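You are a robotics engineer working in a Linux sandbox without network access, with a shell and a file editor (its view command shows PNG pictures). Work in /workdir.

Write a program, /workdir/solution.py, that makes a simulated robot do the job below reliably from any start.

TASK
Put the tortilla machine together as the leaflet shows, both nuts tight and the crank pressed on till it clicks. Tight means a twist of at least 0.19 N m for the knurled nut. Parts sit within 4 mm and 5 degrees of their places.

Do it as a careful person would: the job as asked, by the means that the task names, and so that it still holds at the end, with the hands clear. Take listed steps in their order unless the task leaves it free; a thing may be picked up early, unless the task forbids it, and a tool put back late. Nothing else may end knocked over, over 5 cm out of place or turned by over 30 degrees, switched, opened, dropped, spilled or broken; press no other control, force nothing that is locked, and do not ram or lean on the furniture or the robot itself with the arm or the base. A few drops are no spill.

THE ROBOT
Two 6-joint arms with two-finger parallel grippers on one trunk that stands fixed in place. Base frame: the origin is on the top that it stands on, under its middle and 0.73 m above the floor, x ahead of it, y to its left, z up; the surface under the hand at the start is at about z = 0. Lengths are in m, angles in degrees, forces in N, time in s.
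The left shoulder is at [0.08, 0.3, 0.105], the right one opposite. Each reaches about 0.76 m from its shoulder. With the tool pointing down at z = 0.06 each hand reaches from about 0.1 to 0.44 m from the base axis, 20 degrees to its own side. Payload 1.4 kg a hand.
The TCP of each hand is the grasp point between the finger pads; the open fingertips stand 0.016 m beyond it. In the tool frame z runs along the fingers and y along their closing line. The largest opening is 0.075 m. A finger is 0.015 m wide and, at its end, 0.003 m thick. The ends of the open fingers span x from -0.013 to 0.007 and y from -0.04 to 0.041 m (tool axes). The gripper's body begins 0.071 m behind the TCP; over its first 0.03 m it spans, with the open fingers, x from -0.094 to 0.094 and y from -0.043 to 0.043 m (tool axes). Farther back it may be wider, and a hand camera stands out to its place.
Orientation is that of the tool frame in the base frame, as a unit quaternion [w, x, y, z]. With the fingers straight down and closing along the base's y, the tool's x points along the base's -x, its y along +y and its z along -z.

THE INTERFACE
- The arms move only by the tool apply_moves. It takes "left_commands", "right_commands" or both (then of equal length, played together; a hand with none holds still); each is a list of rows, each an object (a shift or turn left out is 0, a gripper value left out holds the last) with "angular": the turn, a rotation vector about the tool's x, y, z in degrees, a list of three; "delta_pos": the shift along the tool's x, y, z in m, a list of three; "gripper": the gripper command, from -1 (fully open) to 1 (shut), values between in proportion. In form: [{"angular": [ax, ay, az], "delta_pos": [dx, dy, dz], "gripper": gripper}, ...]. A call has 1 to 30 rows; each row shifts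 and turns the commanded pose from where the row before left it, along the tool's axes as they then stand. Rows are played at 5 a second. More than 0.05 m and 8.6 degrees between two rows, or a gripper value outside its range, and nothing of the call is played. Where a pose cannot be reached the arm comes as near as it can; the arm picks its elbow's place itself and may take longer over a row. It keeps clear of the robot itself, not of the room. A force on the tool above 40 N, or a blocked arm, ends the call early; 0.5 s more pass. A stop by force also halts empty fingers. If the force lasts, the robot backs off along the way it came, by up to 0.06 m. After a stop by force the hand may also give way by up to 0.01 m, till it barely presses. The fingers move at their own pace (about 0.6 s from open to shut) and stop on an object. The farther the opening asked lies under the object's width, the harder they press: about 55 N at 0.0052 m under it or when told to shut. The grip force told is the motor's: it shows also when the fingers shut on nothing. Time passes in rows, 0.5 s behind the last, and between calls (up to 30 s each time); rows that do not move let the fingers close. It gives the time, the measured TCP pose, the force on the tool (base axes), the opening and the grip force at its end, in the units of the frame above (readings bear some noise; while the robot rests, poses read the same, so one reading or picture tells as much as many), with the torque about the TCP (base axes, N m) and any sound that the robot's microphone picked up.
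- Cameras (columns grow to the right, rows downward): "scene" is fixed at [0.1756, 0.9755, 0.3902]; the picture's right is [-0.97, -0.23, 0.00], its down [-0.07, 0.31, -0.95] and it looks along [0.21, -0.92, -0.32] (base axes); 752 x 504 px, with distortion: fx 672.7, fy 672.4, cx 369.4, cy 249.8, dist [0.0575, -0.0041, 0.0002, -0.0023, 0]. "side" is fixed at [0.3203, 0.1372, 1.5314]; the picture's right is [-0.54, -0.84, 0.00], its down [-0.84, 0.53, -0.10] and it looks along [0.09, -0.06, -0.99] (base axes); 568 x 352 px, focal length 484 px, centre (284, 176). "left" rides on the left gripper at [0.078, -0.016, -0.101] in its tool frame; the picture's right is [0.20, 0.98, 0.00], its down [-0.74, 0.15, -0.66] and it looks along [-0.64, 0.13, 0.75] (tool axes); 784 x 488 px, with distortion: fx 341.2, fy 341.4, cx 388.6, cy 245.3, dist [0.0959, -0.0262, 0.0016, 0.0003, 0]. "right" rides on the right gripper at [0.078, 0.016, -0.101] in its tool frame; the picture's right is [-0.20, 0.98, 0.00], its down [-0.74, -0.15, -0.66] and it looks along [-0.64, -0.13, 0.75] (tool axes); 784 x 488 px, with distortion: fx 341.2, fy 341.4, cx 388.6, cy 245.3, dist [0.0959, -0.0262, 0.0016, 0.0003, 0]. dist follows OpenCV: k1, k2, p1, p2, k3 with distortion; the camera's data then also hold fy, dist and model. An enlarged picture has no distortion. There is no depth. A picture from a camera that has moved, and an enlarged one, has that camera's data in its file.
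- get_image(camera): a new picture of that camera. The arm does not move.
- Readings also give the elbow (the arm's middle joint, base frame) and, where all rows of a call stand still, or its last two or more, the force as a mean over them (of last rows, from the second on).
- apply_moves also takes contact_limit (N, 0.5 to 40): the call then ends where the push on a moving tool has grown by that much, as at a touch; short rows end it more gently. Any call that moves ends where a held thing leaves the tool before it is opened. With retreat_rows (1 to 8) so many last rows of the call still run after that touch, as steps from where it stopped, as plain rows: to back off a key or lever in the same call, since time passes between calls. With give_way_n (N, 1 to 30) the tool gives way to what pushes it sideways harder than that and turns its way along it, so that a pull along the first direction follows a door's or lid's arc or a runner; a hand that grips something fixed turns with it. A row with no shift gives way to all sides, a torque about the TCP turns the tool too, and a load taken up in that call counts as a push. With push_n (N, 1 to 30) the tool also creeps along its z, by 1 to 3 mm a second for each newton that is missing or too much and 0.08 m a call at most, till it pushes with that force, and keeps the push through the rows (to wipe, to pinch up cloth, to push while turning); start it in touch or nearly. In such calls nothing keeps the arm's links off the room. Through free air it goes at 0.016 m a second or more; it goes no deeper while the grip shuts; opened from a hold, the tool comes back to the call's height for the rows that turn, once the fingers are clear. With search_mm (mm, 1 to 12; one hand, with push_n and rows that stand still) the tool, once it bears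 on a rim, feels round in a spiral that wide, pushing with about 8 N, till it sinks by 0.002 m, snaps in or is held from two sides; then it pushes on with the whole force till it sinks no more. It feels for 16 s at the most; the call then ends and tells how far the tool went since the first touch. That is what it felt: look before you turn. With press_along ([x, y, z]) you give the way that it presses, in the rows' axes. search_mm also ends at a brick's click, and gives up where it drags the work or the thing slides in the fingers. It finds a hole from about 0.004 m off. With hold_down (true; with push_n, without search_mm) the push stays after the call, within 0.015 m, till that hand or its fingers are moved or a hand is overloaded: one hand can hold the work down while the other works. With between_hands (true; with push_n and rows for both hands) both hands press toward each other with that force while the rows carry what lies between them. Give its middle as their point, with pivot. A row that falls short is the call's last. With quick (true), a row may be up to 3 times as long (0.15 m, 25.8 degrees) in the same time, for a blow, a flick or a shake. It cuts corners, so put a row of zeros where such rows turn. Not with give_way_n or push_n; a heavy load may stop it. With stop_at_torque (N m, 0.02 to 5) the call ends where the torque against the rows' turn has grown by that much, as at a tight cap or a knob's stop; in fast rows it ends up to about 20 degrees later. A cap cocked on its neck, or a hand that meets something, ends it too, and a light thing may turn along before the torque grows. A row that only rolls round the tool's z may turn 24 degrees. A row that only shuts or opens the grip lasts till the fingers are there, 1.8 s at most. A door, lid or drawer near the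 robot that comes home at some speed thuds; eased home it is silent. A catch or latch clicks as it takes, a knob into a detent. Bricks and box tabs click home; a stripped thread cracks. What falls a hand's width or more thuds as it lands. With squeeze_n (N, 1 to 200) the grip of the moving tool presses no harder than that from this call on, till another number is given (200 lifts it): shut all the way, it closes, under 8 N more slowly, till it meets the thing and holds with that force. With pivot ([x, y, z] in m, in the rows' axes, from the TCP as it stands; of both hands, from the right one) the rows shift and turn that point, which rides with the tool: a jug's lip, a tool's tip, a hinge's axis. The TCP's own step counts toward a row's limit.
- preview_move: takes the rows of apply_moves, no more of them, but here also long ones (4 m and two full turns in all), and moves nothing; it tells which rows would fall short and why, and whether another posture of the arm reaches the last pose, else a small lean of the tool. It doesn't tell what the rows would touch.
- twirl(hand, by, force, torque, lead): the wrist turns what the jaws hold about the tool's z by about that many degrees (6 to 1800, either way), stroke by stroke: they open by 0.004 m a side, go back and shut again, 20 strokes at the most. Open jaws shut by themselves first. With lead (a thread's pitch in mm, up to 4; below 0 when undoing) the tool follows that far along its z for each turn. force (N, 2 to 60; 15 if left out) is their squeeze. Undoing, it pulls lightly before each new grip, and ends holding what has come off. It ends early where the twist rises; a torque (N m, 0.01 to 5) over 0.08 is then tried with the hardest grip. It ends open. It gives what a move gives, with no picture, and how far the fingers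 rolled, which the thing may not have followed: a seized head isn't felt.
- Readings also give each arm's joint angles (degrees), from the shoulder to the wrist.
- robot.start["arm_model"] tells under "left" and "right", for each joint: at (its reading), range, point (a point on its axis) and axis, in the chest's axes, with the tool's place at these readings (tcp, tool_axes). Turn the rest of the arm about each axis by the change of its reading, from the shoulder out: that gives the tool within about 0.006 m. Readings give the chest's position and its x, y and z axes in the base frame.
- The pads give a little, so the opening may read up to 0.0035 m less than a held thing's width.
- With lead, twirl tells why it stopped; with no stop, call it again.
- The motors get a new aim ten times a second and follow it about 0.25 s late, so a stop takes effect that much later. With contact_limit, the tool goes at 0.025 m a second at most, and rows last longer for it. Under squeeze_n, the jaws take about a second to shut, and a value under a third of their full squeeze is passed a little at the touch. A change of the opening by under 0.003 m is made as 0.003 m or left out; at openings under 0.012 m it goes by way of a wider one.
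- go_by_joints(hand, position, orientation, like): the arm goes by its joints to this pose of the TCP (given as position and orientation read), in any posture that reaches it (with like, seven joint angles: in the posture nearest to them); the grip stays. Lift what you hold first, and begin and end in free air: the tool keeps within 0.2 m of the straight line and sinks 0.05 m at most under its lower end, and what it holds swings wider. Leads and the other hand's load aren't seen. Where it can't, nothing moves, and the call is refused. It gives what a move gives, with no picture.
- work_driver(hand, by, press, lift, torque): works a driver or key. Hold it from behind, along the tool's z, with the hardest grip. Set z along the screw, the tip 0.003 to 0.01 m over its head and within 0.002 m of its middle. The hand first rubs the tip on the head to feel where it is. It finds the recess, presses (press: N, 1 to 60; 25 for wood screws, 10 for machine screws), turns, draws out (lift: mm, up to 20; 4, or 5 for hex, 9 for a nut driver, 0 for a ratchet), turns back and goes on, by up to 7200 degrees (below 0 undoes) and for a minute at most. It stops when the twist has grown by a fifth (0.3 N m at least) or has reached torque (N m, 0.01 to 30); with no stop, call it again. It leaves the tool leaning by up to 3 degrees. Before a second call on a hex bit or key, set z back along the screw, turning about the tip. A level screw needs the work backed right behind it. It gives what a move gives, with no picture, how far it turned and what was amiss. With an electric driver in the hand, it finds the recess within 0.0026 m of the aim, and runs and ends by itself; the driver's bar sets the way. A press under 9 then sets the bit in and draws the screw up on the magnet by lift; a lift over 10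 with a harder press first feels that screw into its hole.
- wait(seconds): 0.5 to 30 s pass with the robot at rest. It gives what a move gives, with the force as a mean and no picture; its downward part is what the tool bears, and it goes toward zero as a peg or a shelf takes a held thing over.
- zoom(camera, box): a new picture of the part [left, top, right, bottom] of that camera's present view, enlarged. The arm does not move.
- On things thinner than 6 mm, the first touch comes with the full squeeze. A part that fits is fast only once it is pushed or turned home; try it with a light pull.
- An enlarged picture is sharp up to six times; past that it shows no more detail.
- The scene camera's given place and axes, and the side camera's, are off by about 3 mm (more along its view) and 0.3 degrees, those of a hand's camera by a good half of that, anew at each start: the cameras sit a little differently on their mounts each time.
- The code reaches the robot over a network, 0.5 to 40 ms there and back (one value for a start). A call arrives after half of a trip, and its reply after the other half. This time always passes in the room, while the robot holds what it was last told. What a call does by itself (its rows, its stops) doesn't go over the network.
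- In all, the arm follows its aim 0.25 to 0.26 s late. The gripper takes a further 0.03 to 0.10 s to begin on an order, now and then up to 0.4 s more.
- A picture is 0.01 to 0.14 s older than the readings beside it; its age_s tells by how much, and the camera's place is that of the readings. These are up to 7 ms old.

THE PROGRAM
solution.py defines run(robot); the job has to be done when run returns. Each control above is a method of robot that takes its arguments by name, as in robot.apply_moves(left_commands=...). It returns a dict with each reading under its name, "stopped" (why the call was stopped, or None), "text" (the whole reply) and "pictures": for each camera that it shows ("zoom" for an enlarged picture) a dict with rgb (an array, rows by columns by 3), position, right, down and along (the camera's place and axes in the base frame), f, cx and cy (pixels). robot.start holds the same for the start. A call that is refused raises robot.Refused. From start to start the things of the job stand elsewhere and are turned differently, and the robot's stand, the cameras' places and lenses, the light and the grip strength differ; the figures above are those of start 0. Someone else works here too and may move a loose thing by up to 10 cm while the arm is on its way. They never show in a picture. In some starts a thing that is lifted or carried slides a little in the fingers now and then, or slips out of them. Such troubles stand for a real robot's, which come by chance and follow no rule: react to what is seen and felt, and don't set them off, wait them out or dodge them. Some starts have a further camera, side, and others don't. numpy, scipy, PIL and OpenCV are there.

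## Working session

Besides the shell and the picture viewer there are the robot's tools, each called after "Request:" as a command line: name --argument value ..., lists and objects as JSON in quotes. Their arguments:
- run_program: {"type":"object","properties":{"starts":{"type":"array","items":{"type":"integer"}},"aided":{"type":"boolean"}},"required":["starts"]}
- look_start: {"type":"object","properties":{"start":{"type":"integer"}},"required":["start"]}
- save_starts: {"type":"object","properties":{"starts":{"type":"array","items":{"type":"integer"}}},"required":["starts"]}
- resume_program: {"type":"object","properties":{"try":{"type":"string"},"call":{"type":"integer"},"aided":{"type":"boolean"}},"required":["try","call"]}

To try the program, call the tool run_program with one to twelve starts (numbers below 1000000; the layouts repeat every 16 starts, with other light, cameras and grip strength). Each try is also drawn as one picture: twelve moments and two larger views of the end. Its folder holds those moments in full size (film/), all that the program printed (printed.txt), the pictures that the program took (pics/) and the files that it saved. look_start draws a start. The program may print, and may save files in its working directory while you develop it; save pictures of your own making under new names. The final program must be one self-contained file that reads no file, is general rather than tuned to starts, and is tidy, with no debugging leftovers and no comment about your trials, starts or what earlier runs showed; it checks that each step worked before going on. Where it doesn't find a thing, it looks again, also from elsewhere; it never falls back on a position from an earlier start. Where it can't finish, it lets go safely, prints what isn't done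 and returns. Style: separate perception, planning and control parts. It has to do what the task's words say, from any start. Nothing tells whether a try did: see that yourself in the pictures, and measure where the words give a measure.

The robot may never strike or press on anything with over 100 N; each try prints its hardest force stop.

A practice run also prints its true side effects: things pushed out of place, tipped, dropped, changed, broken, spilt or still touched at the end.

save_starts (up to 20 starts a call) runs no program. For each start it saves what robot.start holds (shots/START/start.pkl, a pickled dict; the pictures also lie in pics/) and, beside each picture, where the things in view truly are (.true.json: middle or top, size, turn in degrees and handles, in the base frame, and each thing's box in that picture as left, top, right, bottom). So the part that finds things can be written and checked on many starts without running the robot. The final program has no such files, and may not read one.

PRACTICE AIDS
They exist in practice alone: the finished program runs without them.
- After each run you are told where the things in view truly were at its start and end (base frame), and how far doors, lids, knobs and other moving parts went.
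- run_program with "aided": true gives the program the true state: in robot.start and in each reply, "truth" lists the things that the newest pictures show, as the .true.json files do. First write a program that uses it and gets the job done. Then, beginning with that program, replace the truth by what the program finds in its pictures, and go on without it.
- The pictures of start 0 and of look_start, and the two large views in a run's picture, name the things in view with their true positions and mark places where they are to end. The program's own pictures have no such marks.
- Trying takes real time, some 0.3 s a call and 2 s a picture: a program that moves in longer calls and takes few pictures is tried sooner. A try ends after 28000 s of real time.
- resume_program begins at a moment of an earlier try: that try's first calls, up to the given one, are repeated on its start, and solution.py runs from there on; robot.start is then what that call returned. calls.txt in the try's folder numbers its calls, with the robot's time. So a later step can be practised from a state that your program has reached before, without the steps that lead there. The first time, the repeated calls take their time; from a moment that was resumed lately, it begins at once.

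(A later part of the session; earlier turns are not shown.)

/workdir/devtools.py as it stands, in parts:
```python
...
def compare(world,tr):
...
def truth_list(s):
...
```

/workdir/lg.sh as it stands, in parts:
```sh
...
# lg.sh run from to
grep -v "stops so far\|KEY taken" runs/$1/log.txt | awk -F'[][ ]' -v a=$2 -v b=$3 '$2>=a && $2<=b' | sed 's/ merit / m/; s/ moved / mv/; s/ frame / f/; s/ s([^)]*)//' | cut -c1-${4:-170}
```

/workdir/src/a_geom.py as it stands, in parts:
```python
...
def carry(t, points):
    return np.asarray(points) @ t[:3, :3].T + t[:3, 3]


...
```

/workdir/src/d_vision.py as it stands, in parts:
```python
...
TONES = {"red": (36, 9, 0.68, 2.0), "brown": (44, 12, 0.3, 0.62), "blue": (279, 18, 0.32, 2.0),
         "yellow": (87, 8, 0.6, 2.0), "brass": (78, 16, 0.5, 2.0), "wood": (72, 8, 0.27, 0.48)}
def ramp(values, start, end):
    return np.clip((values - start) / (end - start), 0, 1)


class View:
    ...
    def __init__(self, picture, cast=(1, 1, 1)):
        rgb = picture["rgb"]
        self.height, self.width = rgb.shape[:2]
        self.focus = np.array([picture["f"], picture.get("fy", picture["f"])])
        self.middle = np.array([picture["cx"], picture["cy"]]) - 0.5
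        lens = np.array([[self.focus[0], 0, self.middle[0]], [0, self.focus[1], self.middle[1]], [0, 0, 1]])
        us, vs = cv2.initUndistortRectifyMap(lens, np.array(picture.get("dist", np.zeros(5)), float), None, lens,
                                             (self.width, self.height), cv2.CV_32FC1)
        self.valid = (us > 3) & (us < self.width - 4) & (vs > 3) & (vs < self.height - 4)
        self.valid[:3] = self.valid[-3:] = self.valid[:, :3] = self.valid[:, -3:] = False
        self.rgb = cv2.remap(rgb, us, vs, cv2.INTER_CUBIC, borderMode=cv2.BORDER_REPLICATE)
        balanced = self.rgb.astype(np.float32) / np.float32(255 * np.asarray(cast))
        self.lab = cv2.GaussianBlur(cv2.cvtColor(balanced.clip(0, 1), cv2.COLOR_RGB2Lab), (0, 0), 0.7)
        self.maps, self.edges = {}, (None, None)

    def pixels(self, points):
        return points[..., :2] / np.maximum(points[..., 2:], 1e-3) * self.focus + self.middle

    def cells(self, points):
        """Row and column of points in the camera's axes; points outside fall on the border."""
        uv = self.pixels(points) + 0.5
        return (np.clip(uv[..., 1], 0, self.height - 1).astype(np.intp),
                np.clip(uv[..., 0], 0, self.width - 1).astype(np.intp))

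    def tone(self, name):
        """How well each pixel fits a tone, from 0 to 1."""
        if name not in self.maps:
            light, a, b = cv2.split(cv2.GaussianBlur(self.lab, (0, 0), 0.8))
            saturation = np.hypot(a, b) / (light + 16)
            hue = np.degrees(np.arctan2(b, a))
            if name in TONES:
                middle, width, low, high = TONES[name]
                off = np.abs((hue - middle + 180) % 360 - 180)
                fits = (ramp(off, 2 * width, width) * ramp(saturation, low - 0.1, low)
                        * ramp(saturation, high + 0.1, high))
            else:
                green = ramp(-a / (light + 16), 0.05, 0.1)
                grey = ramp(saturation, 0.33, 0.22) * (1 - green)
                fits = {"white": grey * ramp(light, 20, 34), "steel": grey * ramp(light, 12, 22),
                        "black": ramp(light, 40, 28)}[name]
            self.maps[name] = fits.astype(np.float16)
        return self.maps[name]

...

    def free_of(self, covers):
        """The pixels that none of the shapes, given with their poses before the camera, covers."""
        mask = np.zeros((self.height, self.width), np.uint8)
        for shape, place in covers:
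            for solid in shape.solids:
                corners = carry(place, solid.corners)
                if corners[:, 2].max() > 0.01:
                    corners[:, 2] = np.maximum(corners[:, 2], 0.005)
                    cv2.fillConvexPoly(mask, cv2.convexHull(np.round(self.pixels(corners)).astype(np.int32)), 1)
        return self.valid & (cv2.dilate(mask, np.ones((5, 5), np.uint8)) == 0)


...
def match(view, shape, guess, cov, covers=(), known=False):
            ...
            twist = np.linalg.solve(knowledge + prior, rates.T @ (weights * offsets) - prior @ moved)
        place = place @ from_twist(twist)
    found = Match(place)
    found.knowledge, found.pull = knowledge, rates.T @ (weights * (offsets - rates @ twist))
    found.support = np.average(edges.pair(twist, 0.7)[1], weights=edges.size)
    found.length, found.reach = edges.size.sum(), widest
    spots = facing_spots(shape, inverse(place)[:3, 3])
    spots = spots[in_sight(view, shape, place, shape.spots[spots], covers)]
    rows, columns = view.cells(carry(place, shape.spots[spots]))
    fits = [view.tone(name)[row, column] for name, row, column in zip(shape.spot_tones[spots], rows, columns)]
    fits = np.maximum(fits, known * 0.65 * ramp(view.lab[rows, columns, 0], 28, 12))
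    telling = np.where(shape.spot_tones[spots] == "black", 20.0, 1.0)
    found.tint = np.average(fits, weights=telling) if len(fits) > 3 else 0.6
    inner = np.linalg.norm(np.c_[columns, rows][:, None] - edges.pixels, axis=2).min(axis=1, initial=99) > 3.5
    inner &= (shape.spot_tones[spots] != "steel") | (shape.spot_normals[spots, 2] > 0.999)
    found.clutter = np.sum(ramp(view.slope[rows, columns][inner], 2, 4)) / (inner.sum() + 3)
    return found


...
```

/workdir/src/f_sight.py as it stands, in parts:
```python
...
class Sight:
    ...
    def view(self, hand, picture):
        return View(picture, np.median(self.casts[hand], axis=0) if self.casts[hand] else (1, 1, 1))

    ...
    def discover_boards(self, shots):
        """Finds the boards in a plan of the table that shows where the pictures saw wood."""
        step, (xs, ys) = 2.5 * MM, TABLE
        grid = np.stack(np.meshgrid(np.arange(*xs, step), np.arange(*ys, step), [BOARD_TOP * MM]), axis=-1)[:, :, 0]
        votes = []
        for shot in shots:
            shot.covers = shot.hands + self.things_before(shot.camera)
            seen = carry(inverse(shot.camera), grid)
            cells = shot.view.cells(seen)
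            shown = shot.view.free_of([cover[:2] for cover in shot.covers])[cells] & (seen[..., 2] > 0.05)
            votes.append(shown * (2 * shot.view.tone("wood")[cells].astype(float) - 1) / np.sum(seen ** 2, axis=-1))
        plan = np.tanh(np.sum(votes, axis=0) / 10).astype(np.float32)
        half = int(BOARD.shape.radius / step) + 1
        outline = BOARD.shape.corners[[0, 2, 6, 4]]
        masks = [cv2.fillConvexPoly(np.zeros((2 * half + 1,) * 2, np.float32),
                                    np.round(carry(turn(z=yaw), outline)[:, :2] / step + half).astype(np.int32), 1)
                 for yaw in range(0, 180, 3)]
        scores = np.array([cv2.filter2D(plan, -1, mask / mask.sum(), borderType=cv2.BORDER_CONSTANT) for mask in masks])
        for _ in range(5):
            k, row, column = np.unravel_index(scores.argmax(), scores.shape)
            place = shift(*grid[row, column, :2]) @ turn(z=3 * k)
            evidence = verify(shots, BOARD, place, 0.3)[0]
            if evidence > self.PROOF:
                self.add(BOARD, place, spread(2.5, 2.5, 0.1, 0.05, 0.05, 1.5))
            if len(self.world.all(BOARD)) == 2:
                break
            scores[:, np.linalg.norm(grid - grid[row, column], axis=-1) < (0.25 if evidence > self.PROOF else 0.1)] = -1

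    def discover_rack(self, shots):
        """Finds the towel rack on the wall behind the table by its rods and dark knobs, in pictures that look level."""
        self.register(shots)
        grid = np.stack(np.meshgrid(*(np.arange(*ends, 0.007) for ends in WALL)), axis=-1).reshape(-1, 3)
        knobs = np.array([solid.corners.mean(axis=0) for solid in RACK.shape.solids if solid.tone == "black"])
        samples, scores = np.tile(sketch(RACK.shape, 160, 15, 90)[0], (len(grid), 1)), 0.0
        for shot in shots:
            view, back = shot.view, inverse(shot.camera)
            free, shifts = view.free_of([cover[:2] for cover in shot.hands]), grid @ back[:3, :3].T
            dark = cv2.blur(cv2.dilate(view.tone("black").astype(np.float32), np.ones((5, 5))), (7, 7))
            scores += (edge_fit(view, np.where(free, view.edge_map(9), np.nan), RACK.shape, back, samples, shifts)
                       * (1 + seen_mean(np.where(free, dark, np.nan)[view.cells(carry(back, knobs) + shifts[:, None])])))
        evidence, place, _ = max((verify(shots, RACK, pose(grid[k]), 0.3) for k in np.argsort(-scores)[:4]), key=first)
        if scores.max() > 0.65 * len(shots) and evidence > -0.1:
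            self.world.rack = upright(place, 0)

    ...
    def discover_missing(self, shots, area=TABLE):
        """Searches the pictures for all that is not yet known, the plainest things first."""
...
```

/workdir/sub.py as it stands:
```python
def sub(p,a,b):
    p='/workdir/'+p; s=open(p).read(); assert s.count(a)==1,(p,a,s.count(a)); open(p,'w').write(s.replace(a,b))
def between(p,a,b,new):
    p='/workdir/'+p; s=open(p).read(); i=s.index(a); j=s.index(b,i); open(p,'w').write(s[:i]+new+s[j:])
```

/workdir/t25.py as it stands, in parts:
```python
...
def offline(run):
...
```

Request:
run_program --starts '[66,67,68,70,71,73,76,78,79,81]'

```text
start 66: the simulator could not run this start; take another

start 67: the program ran to its end; ended at 905 s after 488 calls; force stops 0; side effects: none; picture: runs/028_start67/film.png
truly, at the start (base frame, m): tortilla machine frame middle [0.325, 0.095, 0.062], turned -90.0 degrees; white roller middle [0.379, 0.415, 0.035], turned -179.0 degrees; blue roller middle [0.299, 0.425, 0.035], turned -179.0 degrees; bearing bar middle [0.437, 0.335, 0.022], turned 5.0 degrees; bearing bar middle [0.447, 0.251, 0.022], turned -89.0 degrees; gear guard middle [0.473, 0.449, 0.058], turned 1.0 degrees; dough hopper middle [0.446, -0.174, 0.034], turned -87.0 degrees; hopper lid middle [0.472, -0.38, 0.025], turned -22.0 degrees; tortilla slide middle [0.319, -0.174, 0.023], turned -87.0 degrees; knurled nut middle [0.352, 0.262, 0.016], turned -89.0 degrees; knurled nut middle [0.296, 0.261, 0.016], turned -89.0 degrees; machine crank middle [0.33, -0.331, 0.018], turned 3.0 degrees; parts board middle [0.38, -0.246, 0.004], turned -87.0 degrees; parts board middle [0.385, 0.377, 0.02], turned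 -89.0 degrees; tortilla machine leaflet middle [0.625, 0.35, 0.133], turned -90.0 degrees; pot cloth middle [0.656, -0.384, 0.222], its own corners [[0.739, -0.302, 0.134], [0.563, -0.432, 0.12], [0.57, -0.462, 0.143], [0.751, -0.327, 0.127]], 14% lying open
truly, at the end (base frame, m): tortilla machine frame middle [0.325, 0.095, 0.062], turned -90.0 degrees; white roller middle [0.349, 0.078, 0.08], turned -180.0 degrees; blue roller middle [0.301, 0.086, 0.08], turned -180.0 degrees; bearing bar middle [0.324, 0.015, 0.099], turned 90.0 degrees; bearing bar middle [0.326, 0.151, 0.099], turned -90.0 degrees; gear guard middle [0.325, 0.173, 0.062], turned -90.0 degrees; dough hopper middle [0.325, 0.083, 0.131], turned -90.0 degrees; hopper lid middle [0.326, 0.084, 0.167], turned 90.0 degrees; tortilla slide middle [0.321, 0.082, 0.027], turned -90.0 degrees; knurled nut middle [0.325, 0.151, 0.12], turned -3.0 degrees; knurled nut middle [0.325, 0.015, 0.12], turned -83.0 degrees; machine crank middle [0.347, -0.035, 0.054], turned 180.0 degrees; parts board middle [0.385, 0.377, 0.02], turned -89.0 degrees; parts board middle [0.38, -0.246, 0.004], turned -87.0 degrees; tortilla machine leaflet middle [0.625, 0.35, 0.133], turned -90.0 degrees; pot cloth middle [0.656, -0.384, 0.222], its own corners [[0.739, -0.302, 0.134], [0.563, -0.432, 0.12], [0.57, -0.462, 0.143], [0.751, -0.327, 0.127]], 14% lying open
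truly, parts that move: second towel arm turns from 0 (shut) to 122 (open) degrees: 77 at the start, 77 to 77 on the way, 77 at the end; third towel arm turns from 0 (shut) to 122 (open) degrees: 117 at the start, 117 to 117 on the way, 117 at the end; lowest towel arm turns from 0 (shut) to 122 (open) degrees: 42 at the start, 42 to 42 on the way, 42 at the end

start 68: the simulator could not run this start; take another

start 70: the simulator could not run this start; take another

start 71: the program ran to its end; ended at 919 s after 496 calls; force stops 0; side effects: none; picture: runs/028_start71/film.png
truly, at the start (base frame, m): tortilla machine frame middle [0.325, 0.045, 0.062], turned -90.0 degrees; white roller middle [0.375, 0.353, 0.035], turned -180.0 degrees; blue roller middle [0.295, 0.364, 0.035], turned -180.0 degrees; bearing bar middle [0.44, 0.24, 0.022], turned -90.0 degrees; bearing bar middle [0.44, 0.188, 0.022], turned -90.0 degrees; gear guard middle [0.469, 0.385, 0.058], turned 0.0 degrees; dough hopper middle [0.474, -0.188, 0.034], turned -101.0 degrees; hopper lid middle [0.502, -0.361, 0.024], turned -110.0 degrees; tortilla slide middle [0.351, -0.158, 0.023], turned -101.0 degrees; knurled nut middle [0.464, 0.287, 0.016], turned -69.0 degrees; knurled nut middle [0.289, 0.2, 0.016], turned -90.0 degrees; machine crank middle [0.324, -0.314, 0.018], turned -11.0 degrees; parts board middle [0.38, 0.315, 0.02], turned -90.0 degrees; parts board middle [0.393, -0.242, 0.004], turned -101.0 degrees; tortilla machine leaflet middle [0.621, 0.288, 0.133], turned -90.0 degrees; glass cloth middle [0.665, -0.192, 0.151], its own corners [[0.763, -0.255, 0.049], [0.587, -0.117, 0.047], [0.576, -0.129, 0.05], [0.745,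 -0.27, 0.05]], 13% lying open
truly, at the end (base frame, m): tortilla machine frame middle [0.325, 0.045, 0.062], turned -90.0 degrees; white roller middle [0.349, 0.028, 0.08], turned 180.0 degrees; blue roller middle [0.301, 0.037, 0.08], turned -180.0 degrees; bearing bar middle [0.326, 0.101, 0.099], turned -90.0 degrees; bearing bar middle [0.325, -0.035, 0.099], turned -90.0 degrees; gear guard middle [0.325, 0.123, 0.062], turned -90.0 degrees; dough hopper middle [0.326, 0.033, 0.131], turned -90.0 degrees; hopper lid middle [0.325, 0.034, 0.168], turned -91.0 degrees; tortilla slide middle [0.321, 0.032, 0.027], turned -90.0 degrees; knurled nut middle [0.325, 0.101, 0.12], turned -59.0 degrees; knurled nut middle [0.325, -0.035, 0.12], turned -85.0 degrees; parts board middle [0.38, 0.315, 0.02], turned -90.0 degrees; parts board middle [0.393, -0.242, 0.004], turned -101.0 degrees; tortilla machine leaflet middle [0.621, 0.288, 0.133], turned -90.0 degrees; pot cloth middle [0.656, -0.434, 0.222], its own corners [[0.739, -0.352, 0.134], [0.563, -0.482, 0.12], [0.57, -0.512, 0.143], [0.751, -0.377, 0.127]], 14% lying open; second towel arm middle [0.657, -0.306, 0.28], turned to 77.0 degrees (shut 0.0, open 122.0)
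truly, parts that move: second towel arm turns from 0 (shut) to 122 (open) degrees: 77 at the start, 77 to 77 on the way, 77 at the end; third towel arm turns from 0 (shut) to 122 (open) degrees: 117 at the start, 117 to 117 on the way, 117 at the end; lowest towel arm turns from 0 (shut) to 122 (open) degrees: 42 at the start, 42 to 42 on the way, 42 at the end

start 73: the program did not end by itself; ended at 50 s after 38 calls; force stops 0; side effects: none; picture: runs/028_start73/film.png
truly, at the start (base frame, m): tortilla machine frame middle [0.325, 0.045, 0.062], turned -90.0 degrees; white roller middle [0.375, 0.353, 0.035], turned -180.0 degrees; blue roller middle [0.295, 0.364, 0.035], turned -180.0 degrees; bearing bar middle [0.427, 0.308, 0.022], turned -1.0 degrees; bearing bar middle [0.44, 0.188, 0.022], turned -90.0 degrees; gear guard middle [0.469, 0.385, 0.058], turned 0.0 degrees; dough hopper middle [0.471, -0.13, 0.033], turned 92.0 degrees; hopper lid middle [0.497, -0.362, 0.025], turned 48.0 degrees; tortilla slide middle [0.332, -0.172, 0.023], turned -92.0 degrees; knurled nut middle [0.469, 0.279, 0.016], turned 105.0 degrees; knurled nut middle [0.289, 0.2, 0.016], turned -90.0 degrees; machine crank middle [0.329, -0.33, 0.018], turned -2.0 degrees; parts board middle [0.38, 0.315, 0.02], turned -90.0 degrees; parts board middle [0.386, -0.249, 0.004], turned -92.0 degrees; tortilla machine leaflet middle [0.621, 0.279, 0.133], turned -91.0 degrees; glass cloth middle [0.665, -0.192, 0.151], its own corners [[0.763, -0.255, 0.049], [0.587, -0.117, 0.047], [0.576, -0.129, 0.05], [0.745, -0.27, 0.05]], 13% lying open
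truly, at the end (base frame, m): tortilla machine frame middle [0.325, 0.045, 0.062], turned -90.0 degrees; white roller middle [0.375, 0.353, 0.035], turned -180.0 degrees; blue roller middle [0.295, 0.364, 0.035], turned -180.0 degrees; bearing bar middle [0.427, 0.308, 0.022], turned -1.0 degrees; bearing bar middle [0.44, 0.188, 0.022], turned -90.0 degrees; gear guard middle [0.469, 0.385, 0.058], turned 0.0 degrees; dough hopper middle [0.471, -0.13, 0.033], turned 92.0 degrees; hopper lid middle [0.497, -0.362, 0.025], turned 48.0 degrees; tortilla slide middle [0.332, -0.172, 0.023], turned -92.0 degrees; knurled nut middle [0.469, 0.279, 0.016], turned 105.0 degrees; knurled nut middle [0.289, 0.2, 0.016], turned -90.0 degrees; machine crank middle [0.329, -0.33, 0.018], turned -2.0 degrees; parts board middle [0.38, 0.315, 0.02], turned -90.0 degrees; parts board middle [0.386, -0.249, 0.004], turned -92.0 degrees; tortilla machine leaflet middle [0.621, 0.279, 0.133], turned -91.0 degrees; pot cloth middle [0.656, -0.434, 0.222], its own corners [[0.739, -0.352, 0.134], [0.563, -0.482, 0.12], [0.57, -0.512, 0.143], [0.751, -0.377, 0.127]], 14% lying open
truly, parts that move: second towel arm turns from 0 (shut) to 122 (open) degrees: 77 at the start, 77 to 77 on the way, 77 at the end

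start 76: the simulator could not run this start; take another

start 78: the simulator could not run this start; take another

start 79: the program ran to its end; ended at 1102 s after 573 calls; force stops 0; side effects: none; picture: runs/028_start79/film.png
truly, at the start (base frame, m): tortilla machine frame middle [0.325, -0.005, 0.062], turned -90.0 degrees; white roller middle [0.379, 0.322, 0.035], turned -179.0 degrees; blue roller middle [0.299, 0.332, 0.035], turned -179.0 degrees; bearing bar middle [0.445, 0.209, 0.022], turned -90.0 degrees; bearing bar middle [0.451, 0.128, 0.018], turned -28.0 degrees; gear guard middle [0.473, 0.354, 0.058], turned 0.0 degrees; dough hopper middle [0.476, -0.215, 0.034], turned -84.0 degrees; hopper lid middle [0.503, -0.422, 0.025], turned -77.0 degrees; tortilla slide middle [0.349, -0.221, 0.023], turned -84.0 degrees; knurled nut middle [0.386, 0.126, 0.011], turned -175.0 degrees; knurled nut middle [0.294, 0.168, 0.016], turned -90.0 degrees; machine crank middle [0.369, -0.378, 0.018], turned 6.0 degrees; parts board middle [0.384, 0.284, 0.02], turned -90.0 degrees; parts board middle [0.414, -0.29, 0.004], turned -84.0 degrees; tortilla machine leaflet middle [0.625, 0.25, 0.133], turned -90.0 degrees; glass cloth middle [0.665, -0.242, 0.151], its own corners [[0.763, -0.305, 0.049], [0.587, -0.167, 0.047], [0.576, -0.179, 0.05], [0.745, -0.32, 0.05]], 13% lying open
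truly, at the end (base frame, m): tortilla machine frame middle [0.325, -0.005, 0.062], turned -90.0 degrees; white roller middle [0.348, -0.022, 0.08], turned 180.0 degrees; blue roller middle [0.302, -0.013, 0.08], turned 180.0 degrees; bearing bar middle [0.325, -0.086, 0.099], turned -90.0 degrees; bearing bar middle [0.326, 0.051, 0.099], turned 90.0 degrees; gear guard middle [0.325, 0.072, 0.061], turned -90.0 degrees; dough hopper middle [0.326, -0.018, 0.131], turned -90.0 degrees; hopper lid middle [0.326, -0.018, 0.168], turned -91.0 degrees; tortilla slide middle [0.321, -0.018, 0.027], turned -90.0 degrees; knurled nut middle [0.325, -0.085, 0.12], turned -85.0 degrees; knurled nut middle [0.325, 0.051, 0.12], turned 3.0 degrees; machine crank middle [0.35, -0.135, 0.054], turned 0.0 degrees; parts board middle [0.384, 0.284, 0.02], turned -90.0 degrees; parts board middle [0.414, -0.29, 0.004], turned -84.0 degrees; pot cloth middle [0.656, -0.484, 0.222], its own corners [[0.739, -0.402, 0.134], [0.563, -0.532, 0.12], [0.57, -0.562, 0.143], [0.751, -0.427, 0.127]], 14% lying open; second towel arm middle [0.657, -0.356, 0.28], turned to 77.0 degrees (shut 0.0, open 122.0)
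truly, parts that move: second towel arm turns from 0 (shut) to 122 (open) degrees: 77 at the start, 77 to 77 on the way, 77 at the end; third towel arm turns from 0 (shut) to 122 (open) degrees: 117 at the start, 117 to 117 on the way, 117 at the end; lowest towel arm turns from 0 (shut) to 122 (open) degrees: 42 at the start, 42 to 42 on the way, 42 at the end
nut: the nut is not where it was

start 81: the program ran to its end; ended at 956 s after 505 calls; force stops 0; side effects: none; picture: runs/028_start81/film.png
truly, at the start (base frame, m): tortilla machine frame middle [0.325, 0.045, 0.062], turned -90.0 degrees; white roller middle [0.375, 0.353, 0.035], turned -180.0 degrees; blue roller middle [0.295, 0.364, 0.035], turned -180.0 degrees; bearing bar middle [0.44, 0.24, 0.022], turned -90.0 degrees; bearing bar middle [0.454, 0.166, 0.022], turned 86.0 degrees; gear guard middle [0.469, 0.385, 0.058], turned 0.0 degrees; dough hopper middle [0.459, -0.188, 0.034], turned -81.0 degrees; hopper lid middle [0.487, -0.379, 0.025], turned -48.0 degrees; tortilla slide middle [0.332, -0.2, 0.023], turned -81.0 degrees; knurled nut middle [0.345, 0.2, 0.016], turned -90.0 degrees; knurled nut middle [0.289, 0.2, 0.016], turned -90.0 degrees; machine crank middle [0.358, -0.355, 0.018], turned 9.0 degrees; parts board middle [0.38, 0.315, 0.02], turned -90.0 degrees; parts board middle [0.399, -0.265, 0.004], turned -81.0 degrees; tortilla machine leaflet middle [0.625, 0.3, 0.133], turned -90.0 degrees; glass cloth middle [0.665, -0.192, 0.151], its own corners [[0.763, -0.255, 0.049], [0.587, -0.117, 0.047], [0.576, -0.129, 0.05], [0.745, -0.27, 0.05]], 13% lying open
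truly, at the end (base frame, m): tortilla machine frame middle [0.325, 0.045, 0.062], turned -90.0 degrees; white roller middle [0.349, 0.028, 0.08], turned 180.0 degrees; blue roller middle [0.302, 0.037, 0.08], turned -180.0 degrees; bearing bar middle [0.325, 0.101, 0.099], turned -90.0 degrees; bearing bar middle [0.324, -0.034, 0.099], turned 90.0 degrees; gear guard middle [0.326, 0.123, 0.062], turned -90.0 degrees; dough hopper middle [0.326, 0.034, 0.131], turned -91.0 degrees; hopper lid middle [0.325, 0.034, 0.168], turned -91.0 degrees; tortilla slide middle [0.321, 0.032, 0.027], turned -90.0 degrees; knurled nut middle [0.325, 0.101, 0.12], turned -31.0 degrees; knurled nut middle [0.325, -0.035, 0.12], turned -87.0 degrees; machine crank middle [0.347, -0.085, 0.054], turned 180.0 degrees; parts board middle [0.38, 0.315, 0.02], turned -90.0 degrees; parts board middle [0.399, -0.265, 0.004], turned -81.0 degrees; tortilla machine leaflet middle [0.625, 0.3, 0.133], turned -90.0 degrees; pot cloth middle [0.656, -0.434, 0.222], its own corners [[0.739, -0.352, 0.134], [0.563, -0.482, 0.12], [0.57, -0.512, 0.143], [0.751, -0.377, 0.127]], 14% lying open
truly, parts that move: second towel arm turns from 0 (shut) to 122 (open) degrees: 77 at the start, 77 to 77 on the way, 77 at the end; lowest towel arm turns from 0 (shut) to 122 (open) degrees: 42 at the start, 42 to 42 on the way, 42 at the end
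```

```bash
cd /workdir; ls runs | grep 028; free -m; cat /sys/fs/cgroup/memory.max 2>/dev/null; cat /sys/fs/cgroup/memory.events 2>/dev/null; ls runs/028_start73 runs/028_start66 2>/dev/null; tail -3 runs/028_start73/printed.txt runs/028_start73/calls.txt; for d in runs/028_start{67,71,79,81}; do echo "== $d"; grep -E "PRINT|NOT TAKEN|wiggle|misfit|straightened|look again|search|STOP.*(force|left the|blocked)|UNDONE|final crank" $d/log.txt | sed 's/ merit / m/; s/ moved ([^)]*)//; s/ s([^)]*)//' | cut -c1-120 | tr '\n' ';'; echo; grep checkpoint $d/log.txt | tail -1; done
```

```text
028_start66
028_start67
028_start68
028_start70
028_start71
028_start73
028_start76
028_start78
028_start79
028_start81
               total        used        free      shared  buff/cache   available
Mem:            3984         264        3808          13          70        3720
Swap:              0           0           0
runs/028_start66:
moves.pkl
ov
pics
printed.txt
solution.py

runs/028_start73:
calls.txt
film
film.png
moves.pkl
ov
pics
printed.txt
solution.py
== runs/028_start67
[220 408s]  misfit 0.33;[242 456s]  wiggle True;[292 595s]  misfit 0.44;[349 688s]  wiggle False;[486 899s]  final crank True (0.7 0.1 -0.4|0.6 91.7 -0.1);[488 905s] UNDONE [];
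[480 881s] == checkpoint crank cpu 223 mem 586
== runs/028_start71
[121 214s]  wiggle True;[176 291s]  wiggle True;[178 295s]  wiggle True;[229 435s]  misfit 0.53;[297 603s]  misfit 0.73;[494 913s]  final crank True (0.5 0.9 -0.4|0.0 90.0 0.1);[496 919s] UNDONE [];
[488 895s] == checkpoint crank cpu 224 mem 572
== runs/028_start79
[38 51s] search [323. -17.  -0.] ['nut'];[71 126s] searched; missing [];[187 329s]  look l nut m0.00 NOT TAKEN at (-31.3 185.6 8.1|-0.0 0.3 4.1) fram 0.59/1797;[187 329s] PRINT nut: the nut is not where it was;[263 525s]  misfit 0.30;[263 525s] search [291. 168.   8.] ['nut'];[270 539s] searched; missing [];[341 734s]  misfit 0.38;[478 959s]  wiggle True;[492 976s]  wiggle True;[546 1062s]  wiggle True;[571 1097s]  final crank True (0.4 1.3 -0.2|-0.1 87.5 -0.8);[573 1102s] UNDONE [];
[565 1079s] == checkpoint crank cpu 276 mem 829
== runs/028_start81
[177 299s]  wiggle False;[247 471s]  misfit 0.32;[313 644s]  misfit 0.63;[503 949s]  final crank True (0.3 0.3 0.4|-0.0 92.9 -0.5);[505 956s] UNDONE [];
[497 932s] == checkpoint crank cpu 230 mem 587tail: option used in invalid context -- 3
```

```bash
cd /workdir && cat t39.py; sed -n 235,310p src/d_vision.py; sed -n 110,232p src/a_geom.py; grep -n "view.rgb\|\.rgb\|\.lab\b\|\.slope\|\.valid" src/*.py devtools.py | grep -v "^src/d_vision.py:\(2[0-9]\|3[0-9]\):"
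```

```text
from t25 import *
run=sys.argv[1]; kinds=[globals()[k] for k in sys.argv[2:]]
s,w,si,shots=offline(run); S=shots[1:9]+shots[10:]
TR={}
for t in truth_list(s%16):
    k,T=truth_pose(t)
    if k is not None: TR.setdefault(k,[]).append(T)
def err(kind,place):
    T=min(TR[kind],key=lambda T:gap(T,place)[0]); p=nearest_twin(kind,place,T)
    return '%s %.0f'%(((carry(p,kind.shape.centre)-carry(T,kind.shape.centre))*1e3).round().astype(int),gap(p,T)[1])
v=dl.verify
def ver(shots,kind,place,tilt):
    out=v(shots,kind,place,tilt)
    if kind in kinds: print(kind.name,'tilt',round(tilt,1),err(kind,place),'-> %.2f'%out[0],err(kind,out[1]),(np.sqrt(np.diag(out[2]))[:3]*1e3).round(1))
    return out
dl.verify=ver
reg=Sight.register
def register(self,shots):
    reg(self,shots); print('  registered',[(t.kind.name,err(t.kind,t.pose)) for t in w.things if t.kind in kinds+[FRAME]])
Sight.register=register
si.discover_missing(S)
print(run,compare(w,truth_list(s%16)))

@functools.lru_cache(maxsize=None)
def sketch(shape, bearing, rise, edge_count=56, spot_count=16):
    """A few edge samples and spots that show when the shape is seen from that direction."""
    bearing, rise = np.radians([bearing, rise])
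    eye = shape.centre + 0.3 * np.array([np.cos(bearing) * np.cos(rise), np.sin(bearing) * np.cos(rise), np.sin(rise)])
    edges, spots = facing_edges(shape, eye), facing_spots(shape, eye)
    edges, spots = edges[~shape.hides(eye, shape.points[edges])], spots[~shape.hides(eye, shape.spots[spots])]
    if not len(spots):
        spots = np.flatnonzero(shape.spot_tones != "")
    lengths = np.cumsum(shape.length[edges])
    return (edges[np.searchsorted(lengths, (np.arange(edge_count) + 0.5) / edge_count * lengths[-1])],
            spots[np.arange(spot_count) * len(spots) // spot_count])


def scan(view, camera, kind, rest, area, free, count=3):
    """The likeliest places on the table for a part lying that way, by its tones and edges."""
    shape, back = kind.shape, inverse(camera)
    step = float(np.clip(shape.radius / 13, 2.5 * MM, 10 * MM))
    grid = np.stack(np.meshgrid(*(np.arange(*ends, step) for ends in area), [4 * MM]), axis=-1).reshape(-1, 3)
    names, counts = np.unique(shape.spot_tones[shape.spot_tones != ""], return_counts=True)
    tones = np.array([np.where(free, view.tone(name), np.nan) for name in names], np.float32)
    tone_of = np.searchsorted(names, shape.spot_tones).clip(0, len(names) - 1)
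    middles = carry(back, grid + carry(rest, shape.centre))
    near = max(3, int(0.8 * shape.radius * view.focus[0] / 0.3)) | 1
    hint = cv2.blur(np.nan_to_num(tones[counts.argmax()]), (near, near))[view.cells(middles)]
    inside = np.all(np.abs(view.pixels(middles) - view.middle) < view.middle + near / 2, axis=1)
    grid = grid[inside & (hint > 0.04) & (middles[:, 2] > 0.04) & (np.linalg.norm(middles, axis=1) < 0.52)]
    edges = np.where(free, view.edge_map(max(3, int(1.3 * step * view.focus[0] / 0.3))), np.nan)
    round_one = kind.axis is not None and abs(rest[2, kind.axis]) > 0.99
    sweep = 360 / len(kind.same) if abs(rest[2, 2]) > 0.99 else 360
    found = []
    for yaw in [0] if round_one else np.linspace(0, sweep, int(np.radians(sweep) * shape.radius / step / 1.7), False):
        way = turn(z=yaw) @ rest
        rays = unit((camera[:3, 3] - grid - carry(way, shape.centre)) @ way[:3, :3])
        codes = (np.round(np.degrees(np.arctan2(rays[:, 1], rays[:, 0])) / 15) * 100
                 + np.round(np.degrees(np.arcsin(rays[:, 2])) / 15) + 50).astype(int)
        codes, which = np.unique(codes, return_inverse=True)
        if not len(codes):
            continue
        sketches = [sketch(shape, code // 100 * 15, (code % 100 - 50) * 15) for code in codes]
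        origins, before = (grid @ back[:3, :3].T).astype(np.float32), back @ way
        spots = np.array([s[1] for s in sketches])[which]
        tint = seen_mean(tones[(tone_of[spots], *view.cells(carry(before, shape.spots)[spots] + origins[:, None]))])
        good = np.flatnonzero(tint > 0.4)
        samples = np.array([s[0] for s in sketches])[which[good]]
        scores = edge_fit(view, edges, shape, before, samples, origins[good]) * ramp(tint[good], 0.1, 0.8)
        found += [(scores[k], pose(grid[good[k]]) @ way) for k in np.argsort(-scores)[:60]]
    best = []
    for score, place in sorted(found, key=lambda entry: -entry[0]):
        if score > 0.12 and len(best) < count and not any(alike(kind, place, other) for _, other in best):
            best.append((score, place))
    return best


def edge_fit(view, edges, shape, place, samples, shifts):
    """For each shift of the shape before the camera, how well its edge samples lie on the picture's edges."""
    seen = carry(place, shape.points)[samples] + shifts[:, None]
    along = (shape.along @ place[:3, :3].T)[samples]
    run = along[..., :2] - seen[..., :2] * along[..., 2:] / seen[..., 2:]
    ways = np.round(np.arctan2(run[..., 1], run[..., 0]) / np.pi * View.WAYS).astype(np.intp) % View.WAYS
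    return seen_mean(edges[(ways, *view.cells(seen))])


def seen_mean(values):
    """The mean of each row over the samples in sight; rows that are largely hidden count less."""
    shown = np.isfinite(values).sum(axis=1)
    return np.nansum(values, axis=1) / np.maximum(shown, 0.6 * values.shape[1])


def alike(kind, a, b, leeway=1.0):
    apart = np.linalg.norm(carry(a, kind.shape.centre) - carry(b, kind.shape.centre))
    return (apart < leeway * (0.2 * kind.shape.radius + 5 * MM)
            and gap(nearest_twin(kind, a, b), b)[1] < 20 * leeway)
        self.outline = outline
        hull = ConvexHull(self.corners)
        _, first, face = np.unique(np.round(hull.equations * [1, 1, 1, 10], 4) + 0.0, axis=0,
                                   return_index=True, return_inverse=True)
        self.planes = hull.equations[first]
        self.triangles, self.normals = self.corners[hull.simplices], hull.equations[:, :3]
        self.volume = hull.volume
        self.edges = [(*np.delete(hull.simplices[i], k), face[i], face[j])
                      for i, near in enumerate(hull.neighbors) for k, j in enumerate(near)
                      if i < j and hull.equations[i, :3] @ hull.equations[j, :3] < 0.9999]


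def box(xs, ys, zs, *tone, **options):
    return Solid(list(itertools.product(xs, ys, zs)), *tone, **options)


def tapered(layers, *tone, **options):
    """The hull of level rectangles, each given as (xs, ys, z)."""
    return Solid([(x, y, z) for xs, ys, z in layers for x in xs for y in ys], *tone, **options)


def circle(axis, centre, radius, level, sides):
    angles = np.arange(sides) * 2 * np.pi / sides
    flat = np.c_[np.cos(angles), np.sin(angles)] * radius + centre
    return np.insert(flat, axis, level, axis=1)


def turned(axis, profile, *tone, centre=(0, 0), sides=24, **options):
    """A solid of revolution; its profile lists (level along the axis, radius)."""
    return Solid(np.vstack([circle(axis, centre, r, level, sides) for level, r in profile]), *tone, **options)


class Shape:
    """Solids and the rims of their holes, with points sampled on edges and faces."""

    CREASE = np.cos(np.radians(28))

    def __init__(self, solids, holes=(), spacing=2.5 * MM):
        self.solids = solids
        self.planes = np.vstack([s.planes for s in solids])
        self.starts = np.cumsum([0] + [len(s.planes) for s in solids[:-1]])
        self.corners = np.vstack([s.corners for s in solids])
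        self.centre = (self.corners.min(0) + self.corners.max(0)) / 2
        self.half_size = np.ptp(self.corners, axis=0) / 2
        self.radius = np.linalg.norm(self.corners - self.centre, axis=1).max()
        ends, normals, owner, nodes = [], [], [], []
        for k, solid in enumerate(solids):
            base = sum(map(len, nodes))
            nodes.append(solid.corners)
            for i, j, f, g in solid.edges if solid.outline else ():
                ends.append((base + i, base + j))
                normals.append(solid.planes[[f, g], :3])
                owner.append(k)
        for axis, centre, radius, level, facing in holes:
            base = sum(map(len, nodes))
            nodes.append(circle(axis, centre, radius, level, 24) * MM)
            for i in range(24):
                ends.append((base + i, base + (i + 1) % 24))
                normals.append(np.eye(3)[[axis, axis]] * facing)
                owner.append(-1)
        self.nodes = np.vstack(nodes)
        self._sample(np.array(ends, int).reshape(-1, 2), np.array(normals).reshape(-1, 2, 3),
                     np.array(owner, int), spacing)
        self._sprinkle()

    def _sprinkle(self, count=500):
        triangles = np.vstack([s.triangles for s in self.solids])
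        normals = np.vstack([s.normals for s in self.solids])
        tones = np.concatenate([[s.tone or ""] * len(s.triangles) for s in self.solids])
        areas = np.linalg.norm(np.cross(*(triangles[:, 1:] - triangles[:, :1]).swapaxes(0, 1)), axis=1)
        chance = np.random.default_rng(0)
        picks = chance.choice(len(areas), count, p=areas / areas.sum())
        spots = np.einsum("ij,ijk->ik", chance.dirichlet((1, 1, 1), count), triangles[picks])
        keep = self.depth(spots + 0.3 * MM * normals[picks]) < 0
        self.spots, self.spot_normals, self.spot_tones = spots[keep], normals[picks][keep], tones[picks][keep]

    def _sample(self, ends, normals, owner, spacing):
        length = np.linalg.norm(self.nodes[ends[:, 1]] - self.nodes[ends[:, 0]], axis=1)
        count = np.maximum(np.round(length / spacing), 1).astype(int)
        edge = np.repeat(np.arange(len(ends)), count)
        share = (np.arange(len(edge)) - np.repeat(np.cumsum(count) - count, count) + 0.5) / count[edge]
        a, b = self.nodes[ends[edge, 0]], self.nodes[ends[edge, 1]]
        points = a + share[:, None] * (b - a)
        n1, n2 = normals[edge, 0], normals[edge, 1]
        cosine = np.sum(n1 * n2, axis=1, keepdims=True)
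        past1, past2 = unit(n2 - cosine * n1), unit(n1 - cosine * n2)
        probe = 0.15 * MM
        beside1 = self.depth(points + probe * (past1 - 0.3 * n1)) > 0
        beside2 = self.depth(points + probe * (past2 - 0.3 * n2)) > 0
        outside = self.depth(points + probe * unit(n1 + n2)) > 0
        hole = owner[edge] < 0
        crease = cosine[:, 0] < self.CREASE
        free = ~outside & ~(crease & (beside1 | beside2))
        nook = crease & outside & (beside1 ^ beside2)
        keep = hole | free | nook
        self.points, self.along = points[keep], unit(b - a)[keep]
        self.normal1, self.normal2 = n1[keep], n2[keep]
        self.sharp, self.nook = (crease | hole)[keep], (nook & ~hole)[keep]
        self.owner, self.edge = owner[edge][keep], edge[keep]
        self.ends, self.share = ends[edge][keep], share[keep]
        self.length = (length / count)[edge][keep]

    def depth(self, points):
        """How deep points lie inside the shape; outside, about minus their distance."""
        heights = points @ self.planes[:, :3].T + self.planes[:, 3]
        return -np.maximum.reduceat(heights, self.starts, axis=1).min(axis=1)

    def hides(self, eye, points, grow=-0.12 * MM):
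        """Which points the shape hides from the eye, all in its own axes."""
        rays = points - eye
        reach = np.clip(rays @ (self.centre - eye) / np.sum(rays * rays, axis=1), 0, 1)
        near = np.linalg.norm(eye + reach[:, None] * rays - self.centre, axis=1) < self.radius + abs(grow)
        hidden = np.zeros(len(points), bool)
        if near.any():
            rate = rays[near] @ self.planes[:, :3].T
            rate[np.abs(rate) < 1e-12] = 1e-12
            meet = (grow - self.planes[:, 3] - self.planes[:, :3] @ eye) / rate
            enter = np.maximum.reduceat(np.where(rate < 0, meet, 0.0), self.starts, axis=1)
            leave = np.minimum.reduceat(np.where(rate > 0, meet, 1.0), self.starts, axis=1)
            hidden[near] = (np.maximum(enter, 0.0) < np.minimum(leave, 1.0)).any(axis=1)
        return hidden
src/d_vision.py:50:            light, a, b = cv2.split(cv2.GaussianBlur(self.lab, (0, 0), 0.8))
src/d_vision.py:68:        return np.hypot(*(cv2.Sobel(self.lab[..., 0], cv2.CV_32F, *order, scale=1 / 8) for order in ((1, 0), (0, 1))))
src/d_vision.py:73:            dx, dy = (cv2.Sobel(self.lab, cv2.CV_32F, *order, scale=1 / 8) for order in ((1, 0), (0, 1)))
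src/d_vision.py:95:        return self.valid & (cv2.dilate(mask, np.ones((5, 5), np.uint8)) == 0)
src/d_vision.py:114:    shown = (seen[:, 2] > 0.02) & view.valid[view.cells(seen)]
src/d_vision.py:140:            strips = [cv2.remap(view.lab, (line + aside * along[:, None]).astype(np.float32), None, cv2.INTER_LINEAR,
src/d_vision.py:227:    fits = np.maximum(fits, known * 0.65 * ramp(view.lab[rows, columns, 0], 28, 12))
src/d_vision.py:232:    found.clutter = np.sum(ramp(view.slope[rows, columns][inner], 2, 4)) / (inner.sum() + 3)
src/f_sight.py:64:        colours = view.rgb[view.cells(carry(place, spots[in_sight(view, fingers, place, spots, ())]))] + 1.0
devtools.py:4:    im=view.rgb[...,::-1].copy(); S=16
```

```bash
cd /workdir && cat t25.py | head -30; (/usr/bin/time -f "%M KB %U s" python -c "import dl" 2>&1 || python -c "
import dl,resource;print(resource.getrusage(0).ru_maxrss)"); cat > t49.py <<'EOF'
from t25 import *
import resource
for run in sys.argv[1:]:
    t0=time.process_time()
    s,w,si,shots=offline(run); S=shots[1:9]+shots[10:]
    a=resource.getrusage(0).ru_maxrss/1e3
    si.discover_missing(S); si.discover_rack([shots[0],shots[9]])
    print(run,compare(w,truth_list(s%16)),w.rack[:2,3].round(3),'mem %.0f %.0f cpu %.0f'%(a,resource.getrusage(0).ru_maxrss/1e3,time.process_time()-t0))
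    del shots,S,si,w
EOF
python t49.py 028_start67
cat > p7.py <<'EOF'
from sub import *
V='src/d_vision.py'; S='src/f_sight.py'
sub(V,'''        self.maps, self.edges = {}, (None, None)
''','')
between(V,'    def tone(self, name):','    def free_of(','''    def tones(self, names, cells=...):
        """How well each pixel, or each of those given, fits each tone, from 0 to 1."""
        light, a, b = np.moveaxis(cv2.GaussianBlur(self.lab, (0, 0), 0.8)[cells], -1, 0)
        saturation, hue = np.sqrt(a * a + b * b) / (light + 16), np.degrees(np.arctan2(b, a))

        def fit(name):
            if name in TONES:
                middle, width, low, high = TONES[name]
                return (ramp(180 - np.abs(np.abs(hue - middle) - 180), 2 * width, width)
                        * ramp(saturation, low - 0.1, low) * ramp(saturation, high + 0.1, high))
            if name == "black":
                return ramp(light, 40, 28)
            grey = ramp(saturation, 0.33, 0.22) * ramp(-a / (light + 16), 0.1, 0.05)
            return grey * ramp(light, *{"white": (20, 34), "steel": (12, 22)}[name])

        return np.array([fit(name) for name in names], np.float32).reshape(len(names), *light.shape)

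    def slope(self, cells):
        return np.hypot(*(cv2.Sobel(self.lab[..., 0], cv2.CV_32F, *order, scale=1 / 8)[cells] for order in ((1, 0), (0, 1))))

    def edge_map(self, reach):
        """For each way an edge can run, whether one runs that way within reach pixels."""
        dx, dy = (cv2.Sobel(self.lab, cv2.CV_32F, *order, scale=1 / 8) for order in ((1, 0), (0, 1)))
        xx, yy, xy = (cv2.GaussianBlur(m @ np.ones(3, np.float32), (0, 0), 1.2) for m in (dx * dx, dy * dy, dx * dy))
        power = np.hypot(xx - yy, 2 * xy)
        way = np.arctan2(2 * xy, xx - yy) + np.pi
        layers = np.zeros((self.WAYS, self.height, self.width), np.float32)
        for k in range(self.WAYS):
            layer = power / (power + 3) * ramp(np.cos(way - 2 * np.pi * k / self.WAYS), 0.55, 0.9)
            layers[k] = cv2.GaussianBlur(cv2.dilate(layer, np.ones((reach | 1, reach | 1), np.uint8)), (0, 0), reach / 3)
        return layers - 0.7 * layers.mean(axis=0)

''')
between(V,'    rows, columns = view.cells(carry(place, shape.spots[spots]))','    telling = ','''    cells = rows, columns = view.cells(carry(place, shape.spots[spots]))
    names, which = np.unique(shape.spot_tones[spots], return_inverse=True)
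    fits = np.maximum(view.tones(names, cells)[which, np.arange(len(spots))], known * 0.65 * ramp(view.lab[cells][:, 0], 28, 12))
''')
sub(V,'view.slope[rows, columns][inner]','view.slope(cells)[inner]')
sub(V,'np.array([np.where(free, view.tone(name), np.nan) for name in names], np.float32)','np.where(free, view.tones(names), np.nan)')
sub(V,'''    edges = np.where(free, view.edge_map(max''','''    if not len(grid):
        return []
    edges = np.where(free, view.edge_map(max''')
sub(V,'''        if not len(codes):
            continue
''','')
sub(S,'shot.view.tone("wood")[cells].astype(float)','shot.view.tones(["wood"], cells)[0]')
sub(S,'view.tone("black").astype(np.float32)','view.tones(["black"])[0]')
EOF
python p7.py; grep -n "\.tone(" src/*.py dev*.py; python t49.py 028_start67
```

```text
"""offline survey from a run's pictures"""
from devtools import *
import resource,dl
from PIL import Image
def run_pics(run,hand=None):
    out=[]
    for f in sorted(glob.glob(f'runs/{run}/pics/*.json')):
        if 'true' in f: continue
        j=json.load(open(f)); j['rgb']=np.array(Image.open(f[:-4]+'png').convert('RGB')); out.append((f.split('/')[-1][:-5],j))
    return out
def offline(run):
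    s=int(run.split('start')[1]); P=run_pics(run); P0=[p for p in P if p[0].startswith('000')]; P=P[len(P0):]
    st=dict(pickle.load(open(f'shots/{s%16}/start.pkl','rb')))
    w=World(st); si=Sight(w,st); shots=[]
    for n,p in P[:18]:
        h=n.split('_')[1]; w.follow_picture(h,p); w.tools[h].opening=0.0
        w.follow(other_hand(h),forward(other_hand(h),Worker.PARK))
        si.calibrate(h,p); shots.append(Shot(si,h,si.view(h,p)))
    return s,w,si,shots
if __name__=='__main__':
    t0=time.process_time(); s,w,si,shots=offline(sys.argv[1]); S=shots[1:9]+shots[10:]
    si.discover_missing(S)
    print('%.0fs'%(time.process_time()-t0),compare(w,truth_list(s)))
    ims=[overlay(sh.view,[(t.kind.shape,inverse(sh.camera)@t.pose,(0,255,0)) for t in w.things]) for sh in S[8:]]
    mont('v/a.jpg',ims,3,scale=0.65)
bash: line 293: /usr/bin/time: No such file or directory
101156
028_start67 frame [ 0  1 -1] 0; whit [1 2 1] 1; blue [1 1 2] 0; bar [2 2 0] 1; bar [1 2 0] 0; guard [1 2 0] 0; hopper [-1 -3  0] 1; lid [-7 -2  0] 2; slide [-2  2  1] 0; nut [ 1  1 -1] 0; nut [0 2 0] 0; crank [-2 -3 -1] 1; board [-3 -2  0] 0; board [1 2 0] 0 [ 0.81 -0.27] mem 386 613 cpu 81
028_start67 frame [ 0  1 -1] 0; whit [1 2 1] 1; blue [1 1 2] 0; bar [2 2 0] 1; bar [1 2 0] 0; guard [1 2 0] 0; hopper [-1 -3  0] 1; lid [-7 -2  0] 2; slide [-2  2  1] 0; nut [ 1  1 -1] 0; nut [0 2 0] 0; crank [-2 -3 -1] 1; board [-3 -2  0] 0; board [1 2 0] 0 [ 0.81 -0.27] mem 381 385 cpu 75
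```

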